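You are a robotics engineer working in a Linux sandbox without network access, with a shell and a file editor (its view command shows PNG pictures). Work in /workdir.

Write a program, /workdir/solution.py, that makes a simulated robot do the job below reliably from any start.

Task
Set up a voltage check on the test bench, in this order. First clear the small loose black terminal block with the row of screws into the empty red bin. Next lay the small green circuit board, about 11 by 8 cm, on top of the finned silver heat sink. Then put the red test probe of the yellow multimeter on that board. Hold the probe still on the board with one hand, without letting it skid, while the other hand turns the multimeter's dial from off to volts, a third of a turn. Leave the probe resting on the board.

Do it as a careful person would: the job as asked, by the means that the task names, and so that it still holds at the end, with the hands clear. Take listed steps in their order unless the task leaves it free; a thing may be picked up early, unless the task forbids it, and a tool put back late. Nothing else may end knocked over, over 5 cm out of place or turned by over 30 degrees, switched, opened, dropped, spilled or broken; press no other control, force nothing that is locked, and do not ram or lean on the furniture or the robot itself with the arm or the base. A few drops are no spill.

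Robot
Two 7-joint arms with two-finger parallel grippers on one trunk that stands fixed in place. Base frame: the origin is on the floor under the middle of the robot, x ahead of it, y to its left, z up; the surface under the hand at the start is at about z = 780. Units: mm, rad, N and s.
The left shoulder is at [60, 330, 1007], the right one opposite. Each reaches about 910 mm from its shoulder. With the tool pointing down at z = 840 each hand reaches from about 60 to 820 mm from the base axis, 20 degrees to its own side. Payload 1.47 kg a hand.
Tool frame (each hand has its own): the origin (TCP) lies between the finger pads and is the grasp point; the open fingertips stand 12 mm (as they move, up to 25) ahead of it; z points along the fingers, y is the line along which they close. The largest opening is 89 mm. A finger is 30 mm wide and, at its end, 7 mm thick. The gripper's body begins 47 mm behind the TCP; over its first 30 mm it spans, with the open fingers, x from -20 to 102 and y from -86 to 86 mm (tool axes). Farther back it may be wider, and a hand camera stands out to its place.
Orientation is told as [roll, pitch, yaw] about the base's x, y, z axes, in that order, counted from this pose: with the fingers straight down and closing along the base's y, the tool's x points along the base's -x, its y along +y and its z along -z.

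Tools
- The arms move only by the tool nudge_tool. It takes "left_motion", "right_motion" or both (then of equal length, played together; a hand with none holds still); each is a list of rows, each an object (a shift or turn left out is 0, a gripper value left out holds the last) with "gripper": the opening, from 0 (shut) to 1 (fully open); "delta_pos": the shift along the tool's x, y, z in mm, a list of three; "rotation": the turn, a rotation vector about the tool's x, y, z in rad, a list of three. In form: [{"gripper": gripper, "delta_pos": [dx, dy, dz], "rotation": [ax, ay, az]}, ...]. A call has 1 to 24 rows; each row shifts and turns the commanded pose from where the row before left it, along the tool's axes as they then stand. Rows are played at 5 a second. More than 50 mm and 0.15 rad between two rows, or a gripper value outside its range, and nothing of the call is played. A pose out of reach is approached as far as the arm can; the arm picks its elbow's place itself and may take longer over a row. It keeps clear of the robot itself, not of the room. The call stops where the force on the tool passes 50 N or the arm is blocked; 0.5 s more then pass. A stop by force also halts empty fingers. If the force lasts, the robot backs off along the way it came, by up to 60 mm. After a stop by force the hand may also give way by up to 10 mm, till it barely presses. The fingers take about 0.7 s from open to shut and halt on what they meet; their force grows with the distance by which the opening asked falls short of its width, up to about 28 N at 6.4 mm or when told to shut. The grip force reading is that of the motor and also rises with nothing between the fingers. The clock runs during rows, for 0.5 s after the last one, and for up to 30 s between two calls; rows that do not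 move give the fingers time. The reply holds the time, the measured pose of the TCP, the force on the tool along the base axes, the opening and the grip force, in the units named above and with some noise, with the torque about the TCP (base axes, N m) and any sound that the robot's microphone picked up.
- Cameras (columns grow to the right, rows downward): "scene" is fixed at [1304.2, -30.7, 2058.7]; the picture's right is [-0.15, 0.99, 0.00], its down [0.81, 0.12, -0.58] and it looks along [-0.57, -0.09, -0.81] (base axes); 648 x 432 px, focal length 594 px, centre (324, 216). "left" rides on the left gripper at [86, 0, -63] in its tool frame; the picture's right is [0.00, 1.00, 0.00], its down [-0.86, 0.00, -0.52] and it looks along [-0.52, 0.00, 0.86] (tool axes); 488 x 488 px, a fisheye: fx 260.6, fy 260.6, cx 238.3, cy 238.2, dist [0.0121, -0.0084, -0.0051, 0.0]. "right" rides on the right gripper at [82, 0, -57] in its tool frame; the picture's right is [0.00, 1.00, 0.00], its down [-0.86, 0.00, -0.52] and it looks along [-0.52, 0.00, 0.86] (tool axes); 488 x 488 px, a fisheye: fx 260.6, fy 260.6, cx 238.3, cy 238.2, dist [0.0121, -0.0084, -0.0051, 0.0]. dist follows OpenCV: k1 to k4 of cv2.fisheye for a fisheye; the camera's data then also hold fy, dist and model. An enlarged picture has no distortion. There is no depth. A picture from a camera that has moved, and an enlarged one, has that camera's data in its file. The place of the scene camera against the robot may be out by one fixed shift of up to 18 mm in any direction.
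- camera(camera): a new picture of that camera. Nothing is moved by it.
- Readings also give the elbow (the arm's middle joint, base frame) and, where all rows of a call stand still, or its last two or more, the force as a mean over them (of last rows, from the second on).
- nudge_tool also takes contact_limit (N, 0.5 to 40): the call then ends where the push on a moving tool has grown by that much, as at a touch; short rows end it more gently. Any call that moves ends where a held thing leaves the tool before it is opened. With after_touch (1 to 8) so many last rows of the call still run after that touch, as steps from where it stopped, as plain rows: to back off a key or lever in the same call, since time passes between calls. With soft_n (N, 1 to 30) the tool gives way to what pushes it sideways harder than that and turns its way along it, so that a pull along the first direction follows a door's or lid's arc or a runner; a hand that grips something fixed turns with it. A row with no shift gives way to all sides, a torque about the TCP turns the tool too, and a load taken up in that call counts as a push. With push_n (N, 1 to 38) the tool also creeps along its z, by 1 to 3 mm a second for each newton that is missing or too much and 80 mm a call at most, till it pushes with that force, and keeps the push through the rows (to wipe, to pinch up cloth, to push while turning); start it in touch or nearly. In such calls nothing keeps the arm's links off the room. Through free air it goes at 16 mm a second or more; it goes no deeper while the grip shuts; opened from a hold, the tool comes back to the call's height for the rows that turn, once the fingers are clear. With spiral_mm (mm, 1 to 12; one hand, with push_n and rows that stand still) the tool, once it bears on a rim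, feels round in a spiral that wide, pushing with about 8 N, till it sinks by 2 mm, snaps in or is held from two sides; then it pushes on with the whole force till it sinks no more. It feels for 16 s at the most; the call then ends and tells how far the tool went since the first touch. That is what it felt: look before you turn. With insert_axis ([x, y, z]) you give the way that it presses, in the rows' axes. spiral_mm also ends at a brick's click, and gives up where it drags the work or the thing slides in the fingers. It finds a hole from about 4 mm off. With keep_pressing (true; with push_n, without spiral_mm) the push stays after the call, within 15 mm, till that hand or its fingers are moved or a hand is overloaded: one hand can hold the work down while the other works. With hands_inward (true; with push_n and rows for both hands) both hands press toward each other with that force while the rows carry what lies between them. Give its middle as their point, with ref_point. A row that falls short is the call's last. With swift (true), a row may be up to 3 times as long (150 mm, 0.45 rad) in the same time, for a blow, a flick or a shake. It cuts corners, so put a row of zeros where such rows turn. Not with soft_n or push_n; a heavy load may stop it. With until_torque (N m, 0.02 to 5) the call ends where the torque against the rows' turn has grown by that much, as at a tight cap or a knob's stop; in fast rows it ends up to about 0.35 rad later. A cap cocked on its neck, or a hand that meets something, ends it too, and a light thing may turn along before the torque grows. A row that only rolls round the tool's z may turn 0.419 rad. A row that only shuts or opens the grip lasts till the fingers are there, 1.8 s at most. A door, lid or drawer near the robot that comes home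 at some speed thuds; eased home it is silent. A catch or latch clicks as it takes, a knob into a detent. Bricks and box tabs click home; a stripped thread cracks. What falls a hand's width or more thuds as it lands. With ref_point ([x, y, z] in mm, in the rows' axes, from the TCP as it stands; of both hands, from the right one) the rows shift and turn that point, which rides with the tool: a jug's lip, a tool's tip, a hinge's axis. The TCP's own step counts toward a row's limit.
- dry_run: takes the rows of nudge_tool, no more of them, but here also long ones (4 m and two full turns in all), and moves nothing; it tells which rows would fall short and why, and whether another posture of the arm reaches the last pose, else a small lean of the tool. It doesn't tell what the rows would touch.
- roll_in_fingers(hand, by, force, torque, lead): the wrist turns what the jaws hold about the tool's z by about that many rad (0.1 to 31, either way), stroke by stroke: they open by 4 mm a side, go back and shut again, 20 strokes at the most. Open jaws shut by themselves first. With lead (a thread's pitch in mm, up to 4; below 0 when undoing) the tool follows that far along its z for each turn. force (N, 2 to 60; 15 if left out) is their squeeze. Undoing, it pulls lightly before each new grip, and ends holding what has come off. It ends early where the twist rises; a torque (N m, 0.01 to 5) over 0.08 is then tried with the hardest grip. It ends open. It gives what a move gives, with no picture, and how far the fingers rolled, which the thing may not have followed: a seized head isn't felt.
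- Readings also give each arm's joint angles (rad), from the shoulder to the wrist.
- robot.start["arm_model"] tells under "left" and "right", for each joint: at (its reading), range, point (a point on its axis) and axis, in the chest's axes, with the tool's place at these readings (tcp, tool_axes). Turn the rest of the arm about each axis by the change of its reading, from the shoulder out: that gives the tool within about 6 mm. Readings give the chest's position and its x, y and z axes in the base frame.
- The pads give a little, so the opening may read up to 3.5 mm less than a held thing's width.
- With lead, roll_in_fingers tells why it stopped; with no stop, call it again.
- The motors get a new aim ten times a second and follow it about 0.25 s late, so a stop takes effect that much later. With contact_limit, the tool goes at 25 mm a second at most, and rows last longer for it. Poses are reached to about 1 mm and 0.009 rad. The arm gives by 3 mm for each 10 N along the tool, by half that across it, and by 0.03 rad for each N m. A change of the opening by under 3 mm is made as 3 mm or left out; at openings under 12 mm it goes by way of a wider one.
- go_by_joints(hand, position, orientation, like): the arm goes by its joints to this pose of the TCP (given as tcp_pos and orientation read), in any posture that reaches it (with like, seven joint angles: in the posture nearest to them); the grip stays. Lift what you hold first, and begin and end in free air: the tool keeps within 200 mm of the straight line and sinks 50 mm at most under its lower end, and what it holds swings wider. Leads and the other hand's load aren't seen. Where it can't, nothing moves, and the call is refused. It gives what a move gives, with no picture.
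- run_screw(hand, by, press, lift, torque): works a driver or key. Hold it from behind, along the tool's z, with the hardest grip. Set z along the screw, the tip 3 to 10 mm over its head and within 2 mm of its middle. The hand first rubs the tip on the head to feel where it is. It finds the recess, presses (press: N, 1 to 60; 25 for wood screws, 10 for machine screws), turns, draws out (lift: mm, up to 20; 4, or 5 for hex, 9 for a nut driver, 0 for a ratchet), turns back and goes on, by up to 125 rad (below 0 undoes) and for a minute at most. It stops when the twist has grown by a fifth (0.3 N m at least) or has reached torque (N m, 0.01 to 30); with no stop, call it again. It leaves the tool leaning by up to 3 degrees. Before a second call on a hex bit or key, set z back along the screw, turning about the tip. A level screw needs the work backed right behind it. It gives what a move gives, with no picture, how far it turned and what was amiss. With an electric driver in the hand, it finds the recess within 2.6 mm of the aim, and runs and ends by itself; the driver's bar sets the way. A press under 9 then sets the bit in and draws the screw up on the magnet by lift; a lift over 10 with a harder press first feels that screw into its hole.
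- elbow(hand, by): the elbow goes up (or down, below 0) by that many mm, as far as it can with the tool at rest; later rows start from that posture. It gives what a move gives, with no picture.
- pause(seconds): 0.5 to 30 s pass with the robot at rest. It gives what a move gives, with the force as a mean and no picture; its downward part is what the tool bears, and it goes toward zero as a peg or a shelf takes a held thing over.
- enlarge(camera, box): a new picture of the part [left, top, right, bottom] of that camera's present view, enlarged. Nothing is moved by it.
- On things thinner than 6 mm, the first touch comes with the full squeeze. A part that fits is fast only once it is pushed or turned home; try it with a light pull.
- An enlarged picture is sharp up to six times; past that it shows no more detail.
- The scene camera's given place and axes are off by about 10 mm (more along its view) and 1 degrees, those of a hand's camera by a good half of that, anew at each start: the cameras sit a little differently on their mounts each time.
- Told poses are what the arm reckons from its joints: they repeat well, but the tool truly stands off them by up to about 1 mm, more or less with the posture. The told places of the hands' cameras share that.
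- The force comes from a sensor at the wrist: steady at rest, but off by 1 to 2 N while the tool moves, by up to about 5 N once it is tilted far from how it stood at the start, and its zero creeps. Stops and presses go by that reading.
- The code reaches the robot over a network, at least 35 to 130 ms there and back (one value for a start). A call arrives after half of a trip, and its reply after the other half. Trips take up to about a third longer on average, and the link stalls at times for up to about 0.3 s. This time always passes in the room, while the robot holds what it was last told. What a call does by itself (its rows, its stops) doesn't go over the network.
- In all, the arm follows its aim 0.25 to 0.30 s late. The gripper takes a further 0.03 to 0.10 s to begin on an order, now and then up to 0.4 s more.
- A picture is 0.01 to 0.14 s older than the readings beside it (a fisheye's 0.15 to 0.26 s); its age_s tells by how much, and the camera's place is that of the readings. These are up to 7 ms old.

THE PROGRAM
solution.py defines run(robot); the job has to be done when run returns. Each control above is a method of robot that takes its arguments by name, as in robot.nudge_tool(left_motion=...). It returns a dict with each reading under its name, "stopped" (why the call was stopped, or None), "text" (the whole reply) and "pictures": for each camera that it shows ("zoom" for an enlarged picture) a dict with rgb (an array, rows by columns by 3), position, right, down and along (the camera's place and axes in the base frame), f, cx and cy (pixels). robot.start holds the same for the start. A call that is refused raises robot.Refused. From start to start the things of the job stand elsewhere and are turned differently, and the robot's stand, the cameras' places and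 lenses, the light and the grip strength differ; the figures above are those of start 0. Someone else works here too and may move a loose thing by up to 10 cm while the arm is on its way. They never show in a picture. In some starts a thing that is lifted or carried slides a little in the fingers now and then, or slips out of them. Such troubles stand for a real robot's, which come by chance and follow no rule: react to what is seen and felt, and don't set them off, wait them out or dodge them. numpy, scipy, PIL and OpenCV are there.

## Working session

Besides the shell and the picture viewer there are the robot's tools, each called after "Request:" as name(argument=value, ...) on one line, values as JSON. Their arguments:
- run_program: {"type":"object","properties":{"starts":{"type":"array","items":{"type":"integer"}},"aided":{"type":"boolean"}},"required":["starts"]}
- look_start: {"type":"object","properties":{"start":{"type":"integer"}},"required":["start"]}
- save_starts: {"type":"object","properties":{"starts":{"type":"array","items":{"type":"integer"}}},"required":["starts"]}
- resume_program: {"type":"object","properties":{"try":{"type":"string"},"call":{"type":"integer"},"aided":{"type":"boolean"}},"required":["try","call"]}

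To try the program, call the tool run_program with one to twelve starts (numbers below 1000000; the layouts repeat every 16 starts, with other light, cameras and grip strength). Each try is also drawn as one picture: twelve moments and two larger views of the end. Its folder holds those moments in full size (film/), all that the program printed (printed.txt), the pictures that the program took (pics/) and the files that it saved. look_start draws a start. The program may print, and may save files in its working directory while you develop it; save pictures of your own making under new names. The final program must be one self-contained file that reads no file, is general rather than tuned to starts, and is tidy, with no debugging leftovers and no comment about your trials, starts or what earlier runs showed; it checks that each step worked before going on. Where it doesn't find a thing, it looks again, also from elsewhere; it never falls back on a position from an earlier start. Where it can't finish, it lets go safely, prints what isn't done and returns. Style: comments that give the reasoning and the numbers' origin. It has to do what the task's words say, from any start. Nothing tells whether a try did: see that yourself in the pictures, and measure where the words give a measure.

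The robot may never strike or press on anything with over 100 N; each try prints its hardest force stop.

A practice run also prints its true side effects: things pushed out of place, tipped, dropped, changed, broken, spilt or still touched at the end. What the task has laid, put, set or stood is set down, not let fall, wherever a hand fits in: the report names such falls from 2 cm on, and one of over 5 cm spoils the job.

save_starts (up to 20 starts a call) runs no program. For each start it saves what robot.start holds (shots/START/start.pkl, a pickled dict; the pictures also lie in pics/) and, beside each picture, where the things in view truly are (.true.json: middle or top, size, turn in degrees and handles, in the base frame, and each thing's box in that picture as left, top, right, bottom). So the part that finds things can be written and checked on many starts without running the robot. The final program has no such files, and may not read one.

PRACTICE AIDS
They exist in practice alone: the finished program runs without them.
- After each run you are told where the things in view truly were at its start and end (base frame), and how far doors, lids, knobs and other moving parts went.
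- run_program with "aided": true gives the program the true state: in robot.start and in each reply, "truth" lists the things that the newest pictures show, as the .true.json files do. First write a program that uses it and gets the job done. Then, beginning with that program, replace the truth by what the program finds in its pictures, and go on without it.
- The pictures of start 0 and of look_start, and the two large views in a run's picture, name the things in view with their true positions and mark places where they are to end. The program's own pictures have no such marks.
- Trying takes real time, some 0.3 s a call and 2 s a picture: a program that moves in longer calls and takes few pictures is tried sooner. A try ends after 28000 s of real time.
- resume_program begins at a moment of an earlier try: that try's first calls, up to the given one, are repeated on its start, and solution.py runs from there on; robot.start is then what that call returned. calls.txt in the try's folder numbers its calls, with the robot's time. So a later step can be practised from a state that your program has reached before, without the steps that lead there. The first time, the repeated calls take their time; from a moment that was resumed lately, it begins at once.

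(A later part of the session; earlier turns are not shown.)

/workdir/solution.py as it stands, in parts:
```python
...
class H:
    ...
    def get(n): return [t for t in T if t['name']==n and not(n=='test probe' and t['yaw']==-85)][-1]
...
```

```bash
cd /workdir; mkdir -p src
cat > src/a_head.py <<'E'
"""Voltage check on the test bench: block into the bin, board onto the heat sink,
red probe onto the board, and the dial to volts while the probe is held there.

Units are mm, N and degrees unless a name says otherwise; places are in the base frame.
"""
from dataclasses import dataclass, replace
from itertools import combinations

import cv2
import numpy as np
from scipy import ndimage, optimize
from scipy.spatial.transform import Rotation

BENCH = 780.0  # height of the bench top, from the robot's description
E
cat > src/b_camera.py <<'E'


# ----------------------------------------------------------------------------- cameras

class Grid:
    """A level raster over the bench: rows run along x, columns along y."""

    def __init__(self, low, high, step):
        self.low, self.step = np.array(low, float), step
        axes = [np.arange(a, b, step) for a, b in zip(low, high)]
        self.xy = np.stack(np.meshgrid(*axes, indexing="ij"), -1).astype(np.float32)
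        self.shape = self.xy.shape[:2]

    def at(self, z):
        return np.dstack([self.xy, np.full(self.shape, z, np.float32)])

    def cell(self, xy):
        return (np.asarray(xy)[..., :2] - self.low) / self.step

    def place(self, cell):
        return self.low + np.asarray(cell) * self.step


class View:
    """One picture of a hand camera. `mount` is that camera's correction, shared by
    all its pictures: a shift (mm) and a rotation vector (rad) in the camera's axes."""

    def __init__(self, picture, mount, tcp, tool_axes, opening):
        self.rgb = np.ascontiguousarray(picture["rgb"])
        self.mount, self.tcp, self.tool_axes, self.opening = mount, tcp, tool_axes, opening
        self.told_place = np.array(picture["position"], float)
        told = np.column_stack([picture[k] for k in ("right", "down", "along")])
        self.told_axes = Rotation.from_matrix(told).as_matrix()
        self.focal = np.array([picture["f"], picture.get("fy", picture["f"])])
        self.centre = np.array([picture["cx"], picture["cy"]])
        self.dist = picture["dist"] if picture.get("model") == "fisheye" else None

    def pose(self, mount=None):
        mount = self.mount if mount is None else mount
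        return (self.told_place + self.told_axes @ mount[:3],
                self.told_axes @ Rotation.from_rotvec(mount[3:]).as_matrix())

    def project(self, points):
        """Pixels (column, row) of base-frame points; far outside the picture if unseen."""
        place, axes = self.pose()
        q = (points - place) @ axes
        radius = np.hypot(q[..., 0], q[..., 1]) + 1e-9
        angle = np.arctan2(radius, q[..., 2])
        if self.dist is None:
            spread = np.tan(np.minimum(angle, 1.5))
        else:
            spread = angle * np.polyval([*self.dist[::-1], 1], np.minimum(angle, 1.2) ** 2)
            spread[angle > 1.05] = 9  # the fisheye's image circle ends at about 1.08 rad
        return (self.centre + self.focal * q[..., :2] * (spread / radius)[..., None]).astype(np.float32)

    def sample(self, image, points):
        """Values of a per-pixel image at base-frame points; zero outside the picture."""
        pixels = self.project(points)
        flat = pixels if pixels.ndim == 3 else pixels.reshape(1, -1, 2)
        values = cv2.remap(image, flat, None, cv2.INTER_LINEAR)
        return values.reshape(points.shape[:-1] + image.shape[2:])

    def clear(self):
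        """1 where the picture shows the room, 0 where the camera's own gripper is."""
        mask = np.ones(self.rgb.shape[:2], np.float32)
        place, axes = self.pose()
        for low, high in gripper_boxes(self.opening, with_camera=False):
            points = self.tcp + box_surface(low - 1.5, high + 1.5, 12) @ self.tool_axes.T
            points = points[(points - place) @ axes[:, 2] > 10]
            pixels = self.project(points)
            pixels = pixels[(np.abs(pixels - self.centre) < 8 * self.focal).all(1)]
            if len(pixels) > 2:
                cv2.fillConvexPoly(mask, cv2.convexHull(pixels).round().astype(np.int32), 0)
        return mask


def match_on_bench(first, second, grid, reach):
    """Places where two views, both laid flat on the bench plane, show the same detail."""
    flats, masks = [], []
    for view in (first, second):
        grey = cv2.cvtColor(view.rgb, cv2.COLOR_RGB2GRAY).astype(np.float32)
        flat = view.sample(grey, grid.at(BENCH))
        # Band-pass: grain and glare differ between views, scratches and edges don't.
        flats.append(cv2.GaussianBlur(flat, (0, 0), 0.8) - cv2.GaussianBlur(flat, (0, 0), 4))
        seen = view.sample(view.clear(), grid.at(BENCH)) > 0.99
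        near = np.linalg.norm(grid.xy - view.pose()[0][:2], axis=-1) < 380
        masks.append(ndimage.binary_erosion(seen & near, iterations=14))
    half = 9
    both = masks[0] & masks[1]
    rim = half + reach + 1
    both[:rim] = both[-rim:] = both[:, :rim] = both[:, -rim:] = False
    corners = cv2.goodFeaturesToTrack(np.arcsinh(flats[0] / 3), 400, 0.005, 9,
                                      mask=both.astype(np.uint8), blockSize=9)
    pairs = []
    for col, row in np.zeros((0, 2), int) if corners is None else corners[:, 0].astype(int):
        patch = flats[0][row - half:row + half + 1, col - half:col + half + 1]
        area = flats[1][row - rim + 1:row + rim, col - rim + 1:col + rim]
        score = cv2.matchTemplate(area, patch, cv2.TM_CCOEFF_NORMED)
        r, c = np.unravel_index(score.argmax(), score.shape)
        if score[r, c] > 0.72 and 0 < r < 2 * reach and 0 < c < 2 * reach:
            shift = [r - reach + peak_offset(score[r - 1:r + 2, c]),
                     c - reach + peak_offset(score[r, c - 1:c + 2])]
            pairs.append([grid.place([row, col]), grid.place(np.add([row, col], shift))])
    return np.array(pairs).reshape(-1, 2, 2)


def peak_offset(three):
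    """Where the parabola through three samples peaks, counted from the middle one."""
    return 0.5 * (three[0] - three[2]) / min(three[0] - 2 * three[1] + three[2], -1e-9)


def calibrate(views, grid):
    """Finds the shared mount correction of a hand's views and returns how many details agree.

    The mount is off by several mm, about as much as the jaws clear the board by. With
    the right correction, a detail on the bench lands at the same place from every view.
    """
    mount = views[0].mount
    for reach, scales in ((24, (8, 3, 1)), (5, (1, 0.5))):
        sights = []
        for first, second in combinations(views, 2):
            pairs = match_on_bench(first, second, grid, reach)
            rays = []
            for k, view in enumerate((first, second)):
                place, axes = view.pose()
                rays.append((np.c_[pairs[:, k], np.full(len(pairs), BENCH)] - place) @ axes)
            sights.append(((first, second), rays))

        def gaps(guess):
            """Per detail, the gap across and along the line between the two cameras.
            Height above the bench spoils only the second."""
            found = []
            for pair, rays in sights:
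                hits, places = [], []
                for view, ray in zip(pair, rays):
                    place, axes = view.pose(guess)
                    ray = ray @ axes.T
                    hits.append(place[:2] + ray[:, :2] * (BENCH - place[2]) / ray[:, 2:])
                    places.append(place)
                way = ((hits[0] - places[0][:2]) / (places[0][2] - BENCH)
                       - (hits[0] - places[1][:2]) / (places[1][2] - BENCH))
                way /= np.linalg.norm(way, axis=1, keepdims=True)
                gap = hits[0] - hits[1]
                found.append(np.c_[way[:, 0] * gap[:, 1] - way[:, 1] * gap[:, 0], (way * gap).sum(1)])
            return np.vstack(found)

        size = np.array([8, 8, 8, 0.015, 0.015, 0.015])  # what the mount may be off by
        for scale in scales:
            mount[:] = optimize.least_squares(
                lambda guess: np.r_[gaps(guess).ravel() / scale, 0.5 * guess / size],
                mount, x_scale=size, loss="cauchy").x
    return int((np.linalg.norm(gaps(mount), axis=1) < 1).sum())
E
cat > src/c_gripper.py <<'E'


# ----------------------------------------------------------------------------- the hand's shape

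FULL_OPENING = 88.8


def tip_ahead(opening):
    """How far the fingertips stand ahead of the TCP; they swing on 12 to 25 mm arcs."""
    return float(np.interp(opening, [0, 25, 44, 60, 75, FULL_OPENING], [24.2, 24.7, 23.6, 21.2, 17.1, 12.1]))


def gripper_boxes(opening, with_camera=True):
    """The hand as boxes (low corner, high corner) in tool axes, measured from its outline."""
    tip, gap = tip_ahead(opening), opening / 2
    knuckle = 0.36 * opening + 56
    right_side = [((-15, gap, tip - 8), (15, gap + 7, tip)),
                  ((-15, gap, tip - 42), (15, gap + 14, tip - 8)),
                  ((-15, gap - 8, tip - 52), (15, gap + 26, tip - 42)),
                  ((-15, gap - 20, tip - 62), (15, (gap + 26 + knuckle) / 2, tip - 52)),
                  ((-10, gap - 20, -90), (10, knuckle, tip - 62))]
    boxes = right_side + [((a[0], -b[1], a[2]), (b[0], -a[1], b[2])) for a, b in right_side]
    boxes += [((-26, -54, -80), (26, 54, -47)), ((-36, -54, -250), (34, 54, -80))]
    if with_camera:
        boxes += [((72, -17, -100), (112, 17, -47)), ((30, -8, -135), (80, 8, -85)),
                  ((-62, -55, -125), (-30, 55, -76))]
    return [(np.array(low, float), np.array(high, float)) for low, high in boxes]


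def box_surface(low, high, step):
    """Points at most `step` apart all over a box's faces."""
    axes = [np.linspace(a, b, max(2, int(np.ceil((b - a) / step)) + 1)) for a, b in zip(low, high)]
    points = np.stack(np.meshgrid(*axes, indexing="ij"), -1).reshape(-1, 3)
    return points[((points == low) | (points == high)).any(1)]
E
cat > tmp/load.py <<'E'
import pickle,glob,sys,time,numpy as np,cv2,os
G={}
exec('\n'.join(open(f).read() for f in sorted(glob.glob('/workdir/src/*.py'))),G); globals().update({k:v for k,v in G.items() if not k.startswith('__')})
def load(s,cal=True):
    D=pickle.load(open(f'/workdir/data/{s}.pkl','rb')); M={'left':np.zeros(6),'right':np.zeros(6)}
    if cal: M=pickle.load(open('/workdir/data/mounts.pk','rb'))[s]
    T={}
    for d in D:
        d['v']=View(d['pic'],M[d['hand']],d['tcp'],d['R'],d['opening'])
        for t in d['truth'] or []:
            n=t['name']
            if n=='test probe' and t['yaw']==-85: n='black probe'
            T[n]=t
    return D,M,T
def views(D,tag,hand=None): return [d['v'] for d in D if d['tag']==tag and hand in (None,d['hand'])]
E
cat > tmp/cal.py <<'E'
from load import *
MM={}
for s in range(16,32):
    D,M,T=load(s,False); o=''
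    for h in ('right','left'):
        t=time.time()
        n=calibrate(views(D,'survey',h),Grid((300,-750),(950,480),1.25))
        o+=f' | {h[0]} n={n} {np.round(M[h][:3],1)} {np.round(np.degrees(M[h][3:]),2)} {time.time()-t:.1f}s'
    print(s,o); MM[s]=M
pickle.dump(MM,open('/workdir/data/mounts.pk','wb'))
E
cd tmp; python3 cal.py
```

```text
16  | r n=62 [ 3.  -6.8  1.3] [ 0.28 -0.08 -0.31] 2.2s | l n=57 [1.  5.7 2.6] [ 0.41 -0.38 -0.16] 2.3s
17  | r n=321 [-3.1  1.6  0.7] [-0.27 -0.13 -0.11] 2.3s | l n=85 [ 4.9 -7.3 -2. ] [ 0.07 -0.24  0.32] 2.3s
18  | r n=360 [9.2 0.9 3. ] [-0.02 -0.47 -0.4 ] 2.3s | l n=165 [ 1.1 -5.1  3.6] [-0.51  0.27 -0.25] 2.3s
19  | r n=35 [ 4.2 -0.3  2. ] [-0.21  0.08 -0.72] 2.2s | l n=184 [2.5 0.4 9. ] [ 0.33 -0.19  0.  ] 2.1s
20  | r n=251 [ 2.   2.9 -4.7] [ 0.57 -0.07 -0.08] 2.2s | l n=205 [ 4.4 -1.8  3.5] [ 0.56 -0.07 -0.39] 2.4s
21  | r n=209 [  1.5   2.1 -10.6] [-0.04 -0.11  0.07] 2.2s | l n=187 [-0.9  0.3  3.5] [-0.09 -0.35 -0.68] 2.1s
22  | r n=89 [  3.6   7.9 -10.3] [ 0.31 -0.36 -0.13] 2.1s | l n=55 [-4.  -1.6 -0.6] [ 1.01 -0.03  0.09] 2.2s
23  | r n=55 [-5.2 -1.7  0.5] [ 0.46 -0.56 -0.47] 2.1s | l n=117 [ 2.2  1.8 -7.7] [-0.23  0.07  0.42] 2.2s
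24  | r n=569 [ 3.3 -0.5  0.6] [ 0.56 -0.06 -0.29] 2.3s | l n=77 [0.2 0.9 6.1] [ 0.37 -0.37 -0.08] 2.2s
25  | r n=399 [  1.6   1.3 -10.3] [-0.44  0.35  0.48] 2.1s | l n=70 [-2.8 -4.2  3.5] [-0.29  0.3   0.11] 2.2s
26  | r n=66 [ 0.8  3.9 -0.8] [-0.34 -0.71 -0.67] 2.1s | l n=156 [ 3.9  2.7 -3.5] [ 0.29  0.12 -0.33] 2.2s
27  | r n=548 [-5.2 -1.1  5.8] [-0.31  0.42  0.19] 2.2s | l n=325 [ -5.    1.5 -11.7] [ 0.18  0.15 -0.87] 2.2s
28  | r n=490 [-0.1  3.7 -5.2] [ 0.09  0.03 -0.46] 2.1s | l n=152 [-2.1  4.   2.5] [-0.06 -0.58  0.36] 2.3s
29  | r n=66 [ 1.4  3.4 12.3] [-0.6  -0.46  0.16] 2.2s | l n=81 [ 8.6  2.8 -1.9] [-0.15  0.25  0.23] 2.3s
30  | r n=42 [-2.9  0.2  5.3] [-0.23  0.71 -0.2 ] 2.3s | l n=183 [-1.4  2.7 -5.5] [-0.05 -0.17 -0.22] 2.3s
31  | r n=276 [-3.8 -4.4  6.2] [-0.19  0.1   0.1 ] 2.2s | l n=23 [ 7.5 19.  41.2] [ 1.47 -0.22 -0.46] 2.3s
```

```bash
cd /workdir/tmp; cat > v1.py <<'E'
from load import *
rows=[]
for s,h in ((31,'left'),(19,'right')):
    D,M,T=load(s); r=[]
    for v in views(D,'survey',h):
        im=v.rgb.copy(); c=v.clear(); e=(c>0)&~ndimage.binary_erosion(c>0,border_value=1); im[e]=(255,255,0); r.append(im)
    rows.append(np.hstack(r))
cv2.imwrite('m.png',np.vstack(rows)[...,::-1])
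E
python3 v1.py
```

```text
(no output)
```

View /workdir/tmp/m.png

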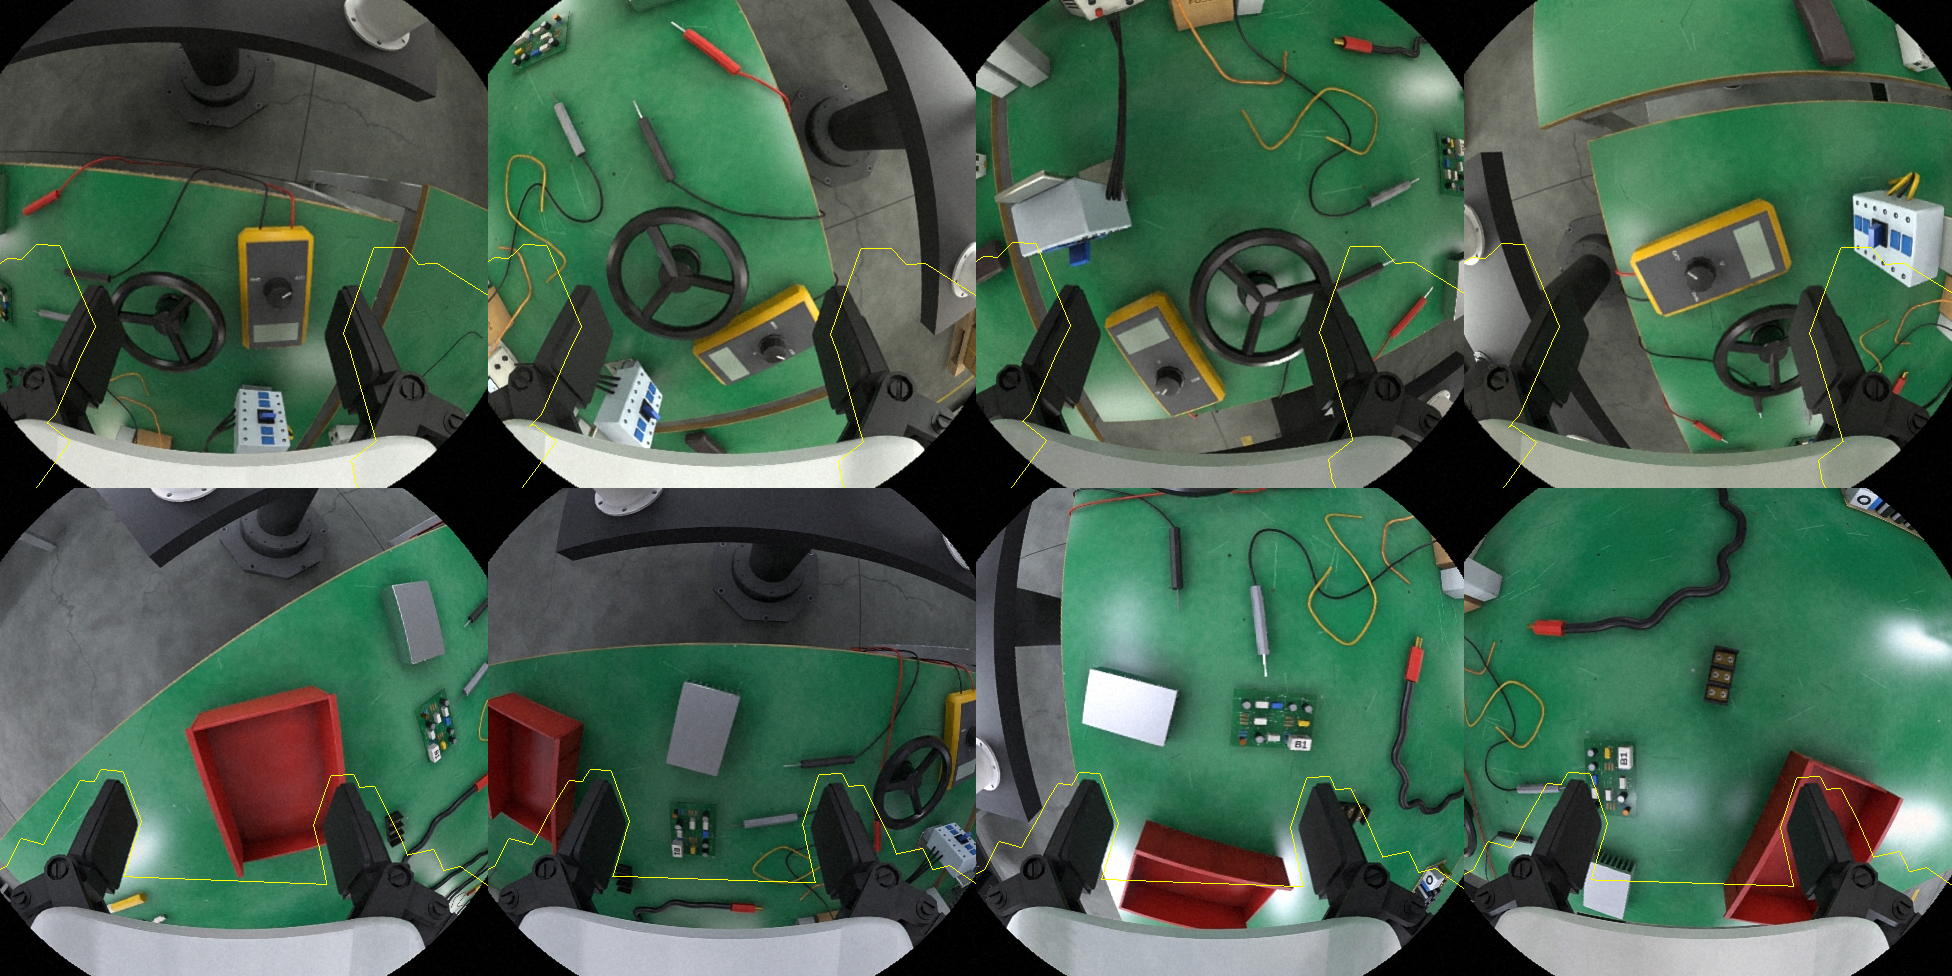

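```bash
cd /workdir/tmp; cat > v2.py <<'E'
from load import *
rows=[]
for s,h in ((24,'right'),(27,'right'),(27,'left'),(25,'right'),(31,'left'),(30,'right')):
    D,M,T=load(s); V=views(D,'survey',h)
    st=np.array([cv2.GaussianBlur(v.rgb.astype('f'),(0,0),.7) for v in V])
    g=((st[...,1]-np.maximum(st[...,0],st[...,2]))/(st.max(-1)+25)).max(0)
    im=np.vstack([np.clip(st.mean(0)*1.8,0,255)[260:420],np.repeat(np.clip(g*900,0,255)[260:420,:,None],3,2)]).astype('uint8')
    k=1.3
    im=cv2.resize(im,None,fx=k,fy=k,interpolation=cv2.INTER_CUBIC)
    v=V[0]
    for sg in (1,-1):
        for P in [(15,44.4,12.1),(-15,44.4,12.1),(-15,44.4,-30),(15,51.4,12.1),(15,58.4,4),(15,58.4,-30)]:
            p=v.project((v.tcp+v.tool_axes@(np.array(P)*[1,sg,1]))[None])[0]
            cv2.circle(im,(int(round((p[0]+.5)*k-.5)),int(round((p[1]-260+.5)*k-.5))),2,(255,0,0),-1)
    rows.append(im)
cv2.imwrite('m.png',np.vstack([np.hstack(rows[:3]),np.hstack(rows[3:])])[...,::-1])
E
python3 v2.py
```

```text
(no output)
```

View /workdir/tmp/m.png

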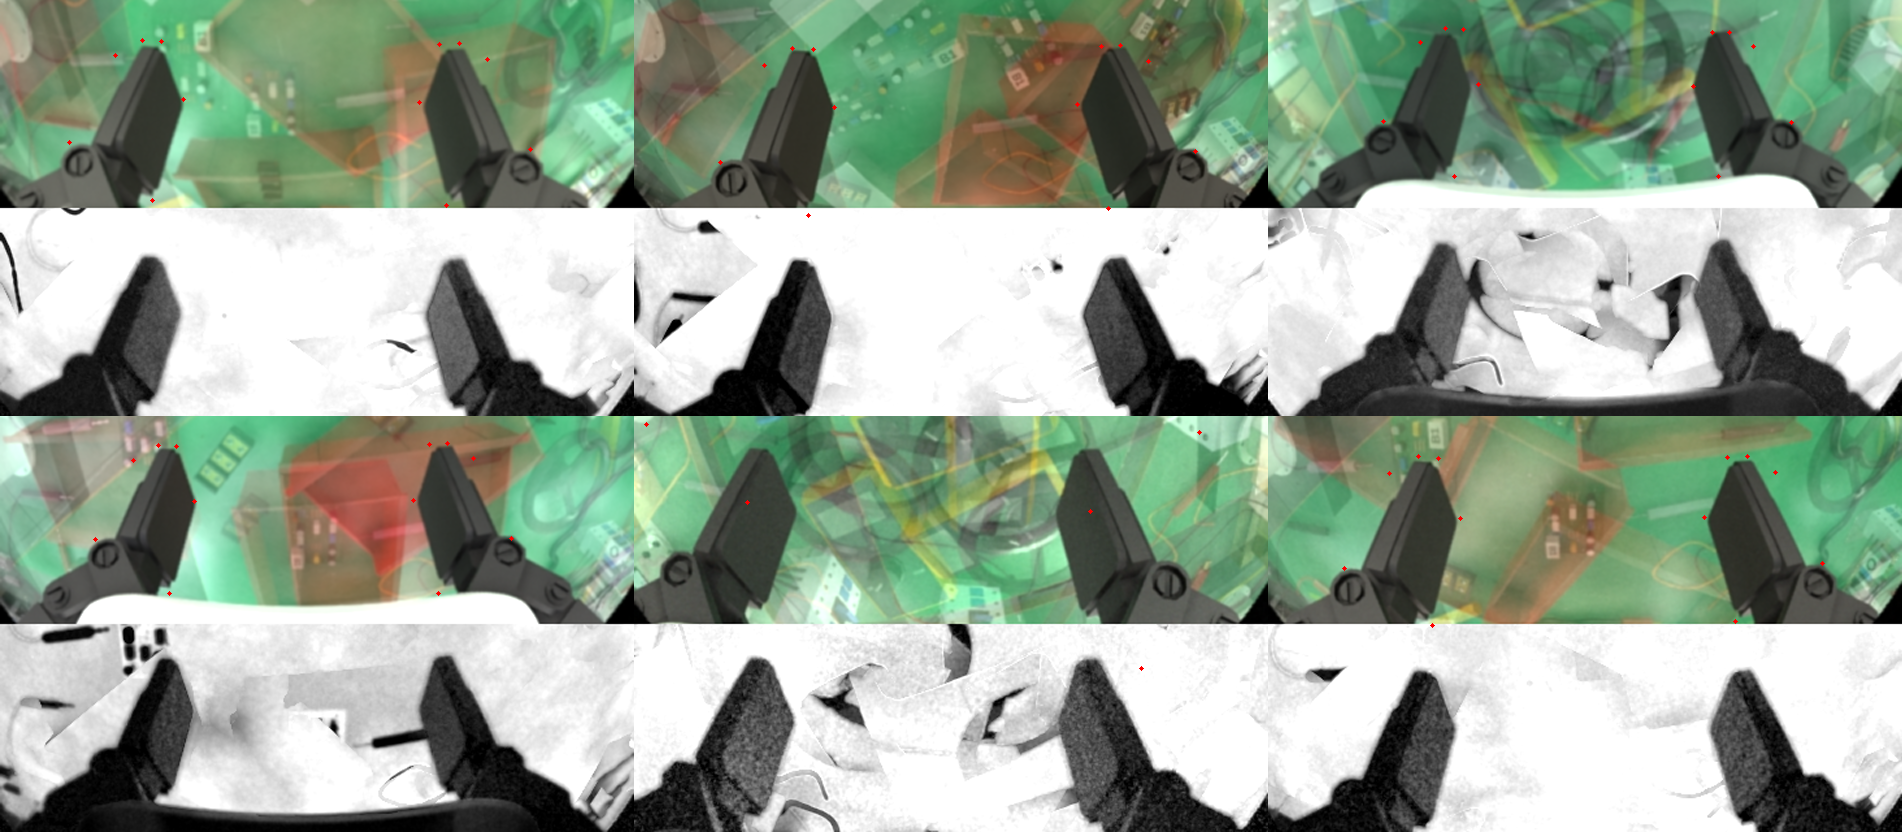

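```bash
cd /workdir/tmp; cat > v3.py <<'E'
from load import *
A=[];B=[];k=7
for s,h in ((24,'right'),(27,'right'),(27,'left'),(25,'right'),(28,'right'),(18,'right'),(17,'right'),(31,'right'),(20,'right'),(20,'left'),(21,'right'),(21,'left'),(19,'left'),(30,'left')):
    D,M,T=load(s); V=views(D,'survey',h); v=V[0]
    g=np.mean([x.rgb.max(-1) for x in V],0).astype('f')
    for sg in (1,-1):
        x,z=np.meshgrid(np.arange(25,-25,-1/k),np.arange(-40,20,1/k),indexing='ij')
        A.append(v.sample(g,v.tcp+np.dstack([x,x*0+44.4*sg,z])@v.tool_axes.T))
        y,z=np.meshgrid(np.arange(70,20,-1/k),np.arange(-40,20,1/k),indexing='ij')
        B.append(v.sample(g,v.tcp+np.dstack([y*0+15,y*sg,z])@v.tool_axes.T))
ims=[]
for S,top in((A,25),(B,70)):
    im=cv2.cvtColor(np.clip(np.mean(S,0)*1.8,0,255).astype('uint8'),cv2.COLOR_GRAY2BGR)
    for i in range(0,50,5): cv2.line(im,(0,i*k),(999,i*k),(255,120,0)); cv2.putText(im,str(top-i),(0,i*k+10),0,.4,(0,255,255))
    for i in range(0,60,5): cv2.line(im,(i*k,0),(i*k,999),(255,120,0)); cv2.putText(im,str(i-40),(i*k,345),0,.35,(0,255,255))
    ims.append(cv2.resize(im,None,fx=1.5,fy=1.5))
cv2.imwrite('m.png',np.hstack(ims))
a=np.mean(A,0);b=np.mean(B,0)
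for x in (12,8,0,-8,-12): r=a[int((25-x)*k)]; d=np.gradient(r)[k*45:]; print('tip z at x',x,round(5+d.argmax()/k,2))
for z in (8,4,0,-10,-20,-25): c=a[:,int((z+40)*k)]; d=np.gradient(c)[k*30:]; print('far x at z',z,round(-5-d.argmax()/k,2))
for z in (10,8,4,0,-4,-8,-12,-16,-20,-25): c=b[:,int((z+40)*k)]; d=-np.gradient(c)[:k*25]; print('outer y at z',z,round(70-d.argmax()/k,2))
for y in (45,46,47,48): r=b[int((70-y)*k)]; d=np.gradient(r)[k*45:]; print('end z at y',y,round(5+d.argmax()/k,2))
E
python3 v3.py | tr '\n' ';'
```

```text
tip z at x 12 10.14;tip z at x 8 10.43;tip z at x 0 10.43;tip z at x -8 10.43;tip z at x -12 10.57;far x at z 8 -15.43;far x at z 4 -15.57;far x at z 0 -15.29;far x at z -10 -15.43;far x at z -20 -15.29;far x at z -25 -14.86;outer y at z 10 51.86;outer y at z 8 51.57;outer y at z 4 51.57;outer y at z 0 51.57;outer y at z -4 51.71;outer y at z -8 52.86;outer y at z -12 52.86;outer y at z -16 52.86;outer y at z -20 52.86;outer y at z -25 53.0;end z at y 45 9.43;end z at y 46 9.86;end z at y 47 10.57;end z at y 48 10.29;
```

View /workdir/tmp/m.png

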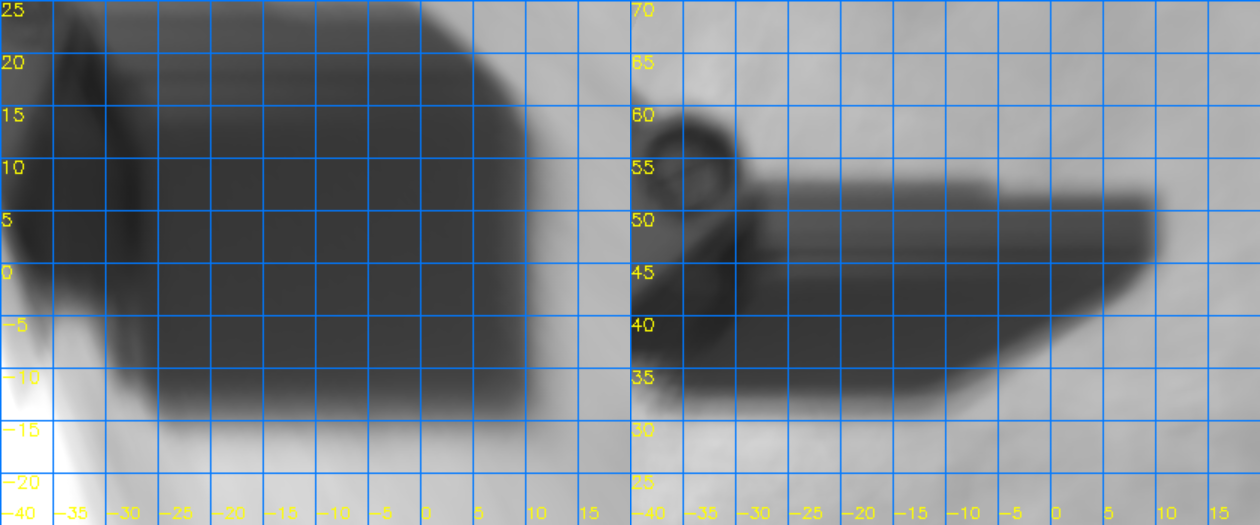

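```bash
cd /workdir; python3 - <<'E'
s=open('src/b_camera.py').read()
a=s.index('    def clear(self):'); b=s.index('def match_on_bench')
s=s[:a]+'''    def rays(self, stride):
        """Base-frame direction of every `stride`-th pixel, and its angle off the camera's axis."""
        rows, cols = self.rgb.shape[:2]
        pixels = np.dstack(np.meshgrid(np.arange(0, cols, stride), np.arange(0, rows, stride))) + (stride - 1) / 2
        flat = (pixels - self.centre) / self.focal
        spread = np.linalg.norm(flat, axis=-1) + 1e-9
        angles = np.linspace(0, 1.4, 141)
        angle = np.interp(spread, self.spread(angles), angles)
        local = np.dstack([flat * (np.sin(angle) / spread)[..., None], np.cos(angle)])
        return local @ self.pose()[1].T, angle

    @cached_property
    def clear(self):
        """1 where the picture shows the room, 0 where the camera's own gripper is."""
        rays, angle = self.rays(2)
        inverse = 1 / (rays @ self.tool_axes + 1e-12)
        origin = (self.pose()[0] - self.tcp) @ self.tool_axes
        free = angle < FISHEYE_EDGE
        for low, high in gripper_boxes(self.opening, with_camera=False):
            a, b = (low - 1 - origin) * inverse, (high + 1 - origin) * inverse
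            free &= np.maximum(np.minimum(a, b).max(-1), 0) > np.maximum(a, b).min(-1)
        return cv2.resize(free.astype(np.float32), self.rgb.shape[1::-1], interpolation=cv2.INTER_NEAREST)


def fit_fingers(views):
    """Shifts the mount till the open fingers' known outline lies on their outline in the
    pictures. Returns the contrast found along it (about 0.5 when it fits)."""
    edges = [((-12, 44.4, 10.4), (10, 44.4, 10.4), (0, 0, 1)),  # from, to, outward; tool axes
             ((-15.3, 44.4, -22), (-15.3, 44.4, 8), (-1, 0, 0)),
             ((15, 51.6, -4), (15, 51.6, 8), (0, 1, 0)),
             ((15, 52.9, -25), (15, 52.9, -9), (0, 1, 0)),
             ((15, 46.5, 10.2), (15, 50, 10.2), (0, 0, 1))]
    view, mirrors = views[0], np.array([[[1, 1, 1]], [[1, -1, 1]]])
    outline = (np.vstack([np.linspace(a, b, 8) for a, b, _ in edges]) * mirrors).reshape(-1, 3)
    outward = (np.repeat([n for _, _, n in edges], 8, axis=0) * mirrors).reshape(-1, 3)
    outline, outward = view.tcp + outline @ view.tool_axes.T, outward @ view.tool_axes.T
    # The black fingers stay put in every picture while the room behind them changes.
    light = np.mean([v.rgb.max(-1) for v in views], 0).astype(np.float32)
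    light = np.minimum(light / np.median(light), 1)

    def contrast(shift, image, gap):
        view.mount[:3] = shift
        return float(np.mean(view.sample(image, outline + gap * outward) - view.sample(image, outline - gap * outward)))

    blurred = cv2.GaussianBlur(light, (0, 0), 3)
    steps = np.arange(-15, 16, 3.0)
    shift = max(product(steps, steps, steps), key=lambda s: contrast(s, blurred, 3))
    for image, gap in ((blurred, 2.5), (cv2.GaussianBlur(light, (0, 0), 1), 0.8)):
        shift = climb(lambda s: contrast(s, image, gap), shift, [gap] * 3)
    return contrast(shift, light, 2.5)


def climb(score, start, steps):
    """The nearest maximum of `score`, sought with first steps of the given sizes."""
    simplex = np.vstack([np.zeros(len(steps)), np.eye(len(steps))])
    found = optimize.minimize(lambda u: -score(start + u * steps), simplex[0], method="Nelder-Mead",
                              options=dict(initial_simplex=simplex, xatol=0.03, fatol=1e-4))
    return start + found.x * steps


'''+s[b:]
s=s.replace('''        if self.dist is None:
            spread = np.tan(np.minimum(angle, 1.5))
        else:
            spread = angle * np.polyval([*self.dist[::-1], 1], np.minimum(angle, 1.2) ** 2)
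            spread[angle > 1.05] = 9  # the fisheye's image circle ends at about 1.08 rad
        return (self.centre + self.focal * q[..., :2] * (spread / radius)[..., None]).astype(np.float32)
''','''        spread = self.spread(np.minimum(angle, 1.4))
        return (self.centre + self.focal * q[..., :2] * (spread / radius)[..., None]).astype(np.float32)
''').replace('''    def project(self, points):
        """Pixels (column, row) of base-frame points; far outside the picture if unseen."""
''','''    def spread(self, angle):
        """How far from the picture's centre a ray at that angle lands, in focal lengths."""
        return np.tan(angle) if self.dist is None else angle * np.polyval([*self.dist[::-1], 1], angle ** 2)

    def project(self, points):
        """Pixels (column, row) of base-frame points."""
''').replace('view.clear()','view.clear').replace('class Grid:','FISHEYE_EDGE = 1.05  # rad off its axis; the image circle ends just beyond\n\n\nclass Grid:')
a=s.index('def calibrate'); 
s=s[:a]+'''def calibrate(views, grid):
    """Finds the shared mount correction of a hand's views; False if the fingers don't show.

    The mount is off by several mm, about as much as the jaws clear the board by. The
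    fingers pin the camera near the TCP. Its turn, which counts farther off, follows
    from details on the bench: they must land at the same place from every view.
    """
    mount = views[0].mount
    mount[:] = 0
    if fit_fingers(views) < 0.2:
        return False

    def tcp_seen(guess):
        place, axes = views[0].pose(guess)
        return (views[0].tcp - place) @ axes

    anchor, sights = tcp_seen(mount), []
    for pair in combinations(views, 2):
        spots = match_on_bench(*pair, grid, 9)
        rays = [(np.c_[spots[:, k], np.full(len(spots), BENCH)] - view.pose()[0]) @ view.pose()[1]
                for k, view in enumerate(pair)]
        sights.append((pair, rays))

    def gaps(guess):
        """Per detail, the gap across and along the way that its height would shift it."""
        found = []
        for pair, rays in sights:
            hits, slopes = [], []
            for view, ray in zip(pair, rays):
                place, axes = view.pose(guess)
                ray = ray @ axes.T
                slopes.append(ray[:, :2] / ray[:, 2:])
                hits.append(place[:2] + slopes[-1] * (BENCH - place[2]))
            way, gap = slopes[0] - slopes[1], hits[0] - hits[1]
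            way /= np.linalg.norm(way, axis=1, keepdims=True)
            found += [way[:, 0] * gap[:, 1] - way[:, 1] * gap[:, 0], 0.3 * (way * gap).sum(1)]
        return np.concatenate(found)

    def misfit(guess, scale):
        # Stray matches count little; the fingers are good to 0.3 mm, the mount's turn to 0.008 rad.
        return np.r_[0.5 * np.sqrt(np.log1p((gaps(guess) / scale) ** 2)),
                     (tcp_seen(guess) - anchor) / 0.3, guess[3:] / 0.008]

    for scale in (3, 1):
        mount[:] = climb(lambda guess: -np.sum(misfit(guess, scale) ** 2), mount.copy(), [.5] * 3 + [.004] * 3)
    for view in views:
        view.__dict__.pop("clear", None)
    return True
'''
s=s.replace('''    def misfit(guess, scale):
        # Stray matches count little; the fingers are good to 0.3 mm, the mount's turn to 0.008 rad.
        return np.r_[0.5 * np.sqrt(np.log1p((gaps(guess) / scale) ** 2)),
                     (tcp_seen(guess) - anchor) / 0.3, guess[3:] / 0.008]

    for scale in (3, 1):
        mount[:] = climb(lambda guess: -np.sum(misfit(guess, scale) ** 2), mount.copy(), [.5] * 3 + [.004] * 3)
''','''    def misfit(guess, scale):
        # Stray matches count little; the fingers are good to 0.3 mm, the mount's turn to 0.008 rad.
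        gap = gaps(guess) / scale
        return np.r_[0.5 * np.sign(gap) * np.sqrt(np.log1p(gap ** 2)),
                     (tcp_seen(guess) - anchor) / 0.3, guess[3:] / 0.008]

    for scale in (3, 1):
        mount[:] = optimize.least_squares(misfit, mount.copy(), x_scale=[1] * 3 + [0.01] * 3, args=(scale,)).x
''')
open('src/b_camera.py','w').write(s)
s=open('src/a_head.py').read().replace('from itertools import combinations','from functools import cached_property\nfrom itertools import combinations, product'); open('src/a_head.py','w').write(s)
s=open('src/c_gripper.py').read()
s=s.replace('''((-15, gap, tip - 42), (15, gap + 14, tip - 8)),
                  ((-15, gap - 8, tip - 52), (15, gap + 26, tip - 42)),
                  ((-15, gap - 20, tip - 62), (15, (gap + 26 + knuckle) / 2, tip - 52)),''','''((-15, gap, tip - 42), (15, gap + 8, tip - 8)),
                  ((-9, gap, tip - 42), (9, gap + 14, tip - 8)),
                  ((-15, gap - 3, tip - 52), (15, gap + 22, tip - 42)),
                  ((-15, gap - 12, tip - 62), (15, (gap + 22 + knuckle) / 2, tip - 52)),''').replace('((-26, -54, -80), (26, 54, -47)), ((-36, -54, -250), (34, 54, -80))','((-21, -53, -80), (21, 53, -47)), ((-36, -54, -250), (34, 54, -80))')
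open('src/c_gripper.py','w').write(s)
E
cd tmp; cp ../data/mounts.pk ../data/mounts_old.pk; cat > cal.py <<'E'
from load import *
MM={};old=pickle.load(open('/workdir/data/mounts_old.pk','rb'))
for s in range(16,32):
    D,M,T=load(s,False); o=''
    for h in ('right','left'):
        V=views(D,'survey',h); c=fit_fingers(V); t=time.time()
        n=calibrate(V,Grid((300,-750),(950,480),1.25))
        d=M[h]-old[s][h]
        o+=f' | {h[0]} c={c:.2f} d={np.round(d[:3],1)} {np.round(np.degrees(d[3:]),2)}'
    print(s,o,f'{time.time()-t:.1f}s'); MM[s]=M
pickle.dump(MM,open('/workdir/data/mounts.pk','wb'))
E
python3 cal.py; cat > v4.py <<'E'
from load import *
ims=[]
for s in range(16,32):
    D,M,T=load(s); v=views(D,'control board zoom')[0]; t=T['control board']
    a=np.radians(t['yaw']); u=np.array([np.cos(a),np.sin(a),0]); w=np.array([-u[1],u[0],0]); k=2.6
    x,y=np.meshgrid(np.arange(-70,70,1/k),np.arange(-50,50,1/k),indexing='ij')
    im=v.sample(v.rgb,np.array([*t['centre'][:2],781.6])+x[...,None]*u+y[...,None]*w).copy()
    for sx in (-55,55):
        for sy in (-37.5,37.5): cv2.circle(im,(int((sy+50)*k),int((sx+70)*k)),1,(255,0,0),-1)
    ims.append(im)
cv2.imwrite('m.png',np.vstack([np.hstack(ims[:8]),np.hstack(ims[8:])])[...,::-1])
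E
python3 v4.py
```

```text
16  | r c=0.53 d=[-1.6  0.4  0.2] [0.06 0.19 0.07] | l c=0.53 d=[-1.9 -3.2 -5.6] [-0.28  0.16 -0.44] 1.7s
17  | r c=0.54 d=[ 0.1  0.6 -0.1] [ 0.09 -0.03 -0.02] | l c=0.49 d=[0.4 1.  2.8] [ 0.06 -0.06 -0.08] 1.7s
18  | r c=0.55 d=[-0.  -0.5  0. ] [-0.06  0.   -0.01] | l c=0.49 d=[-0.9  1.2  1.4] [ 0.15  0.08 -0.14] 1.7s
19  | r c=0.60 d=[-1.4 -0.1 -1. ] [0.01 0.17 0.1 ] | l c=0.58 d=[-1.3 -0.5  1.5] [-0.08  0.11 -0.25] 1.6s
20  | r c=0.58 d=[-0.3  0.4  0.3] [ 0.07  0.03 -0.  ] | l c=0.53 d=[-0.4  0.   0. ] [ 0.01  0.02 -0.13] 1.6s
21  | r c=0.61 d=[-0.1 -0.7  0.1] [-0.05  0.03 -0.  ] | l c=0.58 d=[ 1.2 -0.1 -1.8] [ 0.07 -0.11  0.26] 1.7s
22  | r c=0.57 d=[-0.6 -0.3  0. ] [-0.05  0.11  0.02] | l c=0.55 d=[0.6 0.5 1.8] [-0.05 -0.07  0.07] 1.8s
23  | r c=0.55 d=[-1.6 -0.2 -2.6] [-0.01  0.21  0.09] | l c=0.55 d=[-1.2 -0.5 -3.5] [ 0.11  0.06 -0.5 ] 1.7s
24  | r c=0.53 d=[-0.3 -0.5  0.2] [-0.07  0.04  0.  ] | l c=0.52 d=[ 0.4 -1.2 -2.8] [-0.05 -0.04  0.04] 1.6s
25  | r c=0.62 d=[-0.7  0.4  0.3] [ 0.05  0.08 -0.02] | l c=0.52 d=[-1.   2.   3.5] [ 0.17  0.04 -0.44] 1.7s
26  | r c=0.58 d=[-0.2  0.7 -0.6] [ 0.12  0.05 -0.  ] | l c=0.55 d=[0.2 0.3 0.4] [ 0.05 -0.03 -0.01] 1.7s
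27  | r c=0.53 d=[0.  0.4 0.3] [ 0.05 -0.01 -0.01] | l c=0.46 d=[2.4 1.1 2.1] [ 0.07 -0.18  0.52] 1.6s
28  | r c=0.54 d=[-0.6 -0.4  0.3] [-0.05  0.08  0.01] | l c=0.53 d=[-0.9  0.3 -0.3] [ 0.08  0.06 -0.44] 1.7s
29  | r c=0.64 d=[ 0.2  0.8 -0.8] [ 0.13 -0.   -0.02] | l c=0.60 d=[-1.8 -0.6 -3. ] [ 0.1   0.13 -0.48] 1.7s
30  | r c=0.58 d=[0.4 0.3 1. ] [ 0.1  -0.07 -0.01] | l c=0.54 d=[-0.8  0.3 -0.7] [ 0.08  0.07 -0.17] 1.7s
31  | r c=0.54 d=[ 0.1 -0.1  0.1] [ 0.02 -0.02 -0.  ] | l c=0.51 d=[ -1.2 -13.4 -30.7] [-1.21  0.28  0.33] 1.7s
```

View /workdir/tmp/m.png

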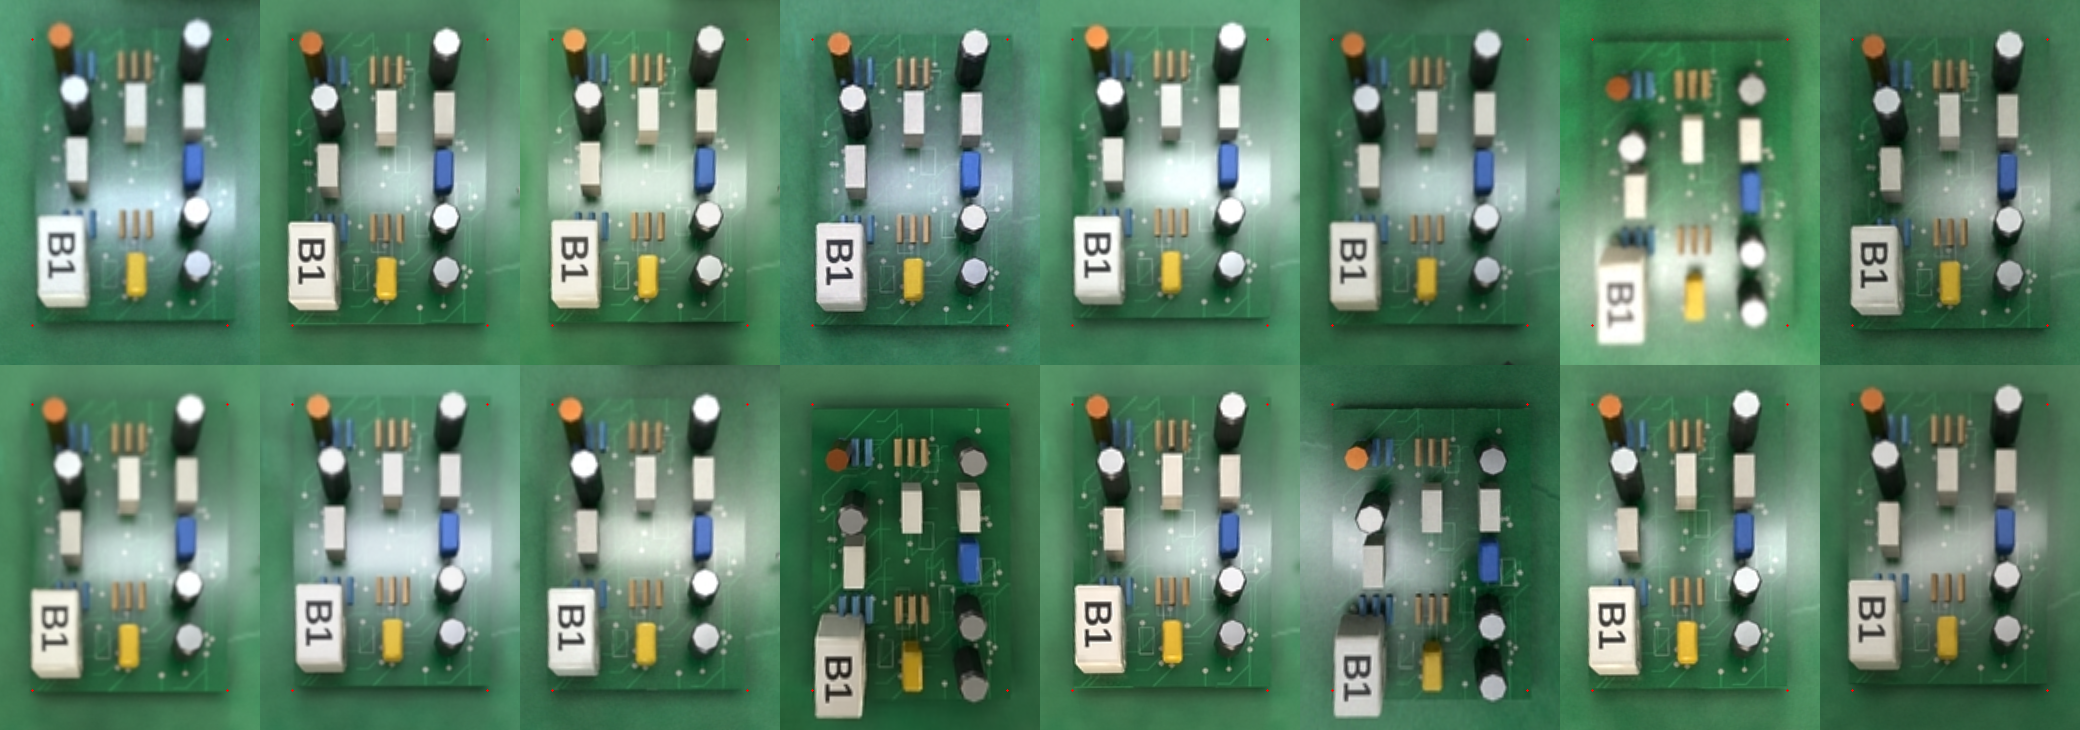

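```bash
cd /workdir
cd tmp; cat > v5.py <<'E'
from load import *
def tile(v,t,z,X,Y,k,turn=0,pts=()):
    a=np.radians(t['yaw']+turn); u=np.array([np.cos(a),np.sin(a),0]); w=np.array([-u[1],u[0],0])
    x,y=np.meshgrid(np.arange(-X,X,1/k),np.arange(-Y,Y,1/k),indexing='ij')
    im=v.sample(v.rgb,np.array([*t['centre'][:2],z])+x[...,None]*u+y[...,None]*w).copy()
    for sx,sy in pts: cv2.circle(im,(int((sy+Y)*k),int((sx+X)*k)),1,(0,255,255),-1)
    return im
def c4(a,b): return [(i*a,j*b) for i in (1,-1) for j in (1,-1)]
if __name__=='__main__':
  R=[[],[],[],[]]
  for s in range(16,32):
    D,M,T=load(s)
    R[0].append(tile(views(D,'terminal block zoom')[0],T['terminal block'],804,50,30,2,0,c4(35,15)))
    R[1].append(tile(views(D,'heat sink zoom')[0],T['heat sink'],816,75,60,1,90,c4(55,35)))
    R[2].append(tile(views(D,'test probe zoom')[0],T['test probe'],787,70,30,2,0,c4(56,6.5)))
    R[3].append(tile(views(D,'multimeter zoom')[0],T['multimeter'],820,100,60,1,90,c4(90,47)))
  cv2.imwrite('m.png',np.vstack([np.hstack(r) for r in R])[...,::-1])
E
python3 v5.py
```

```text
(no output)
```

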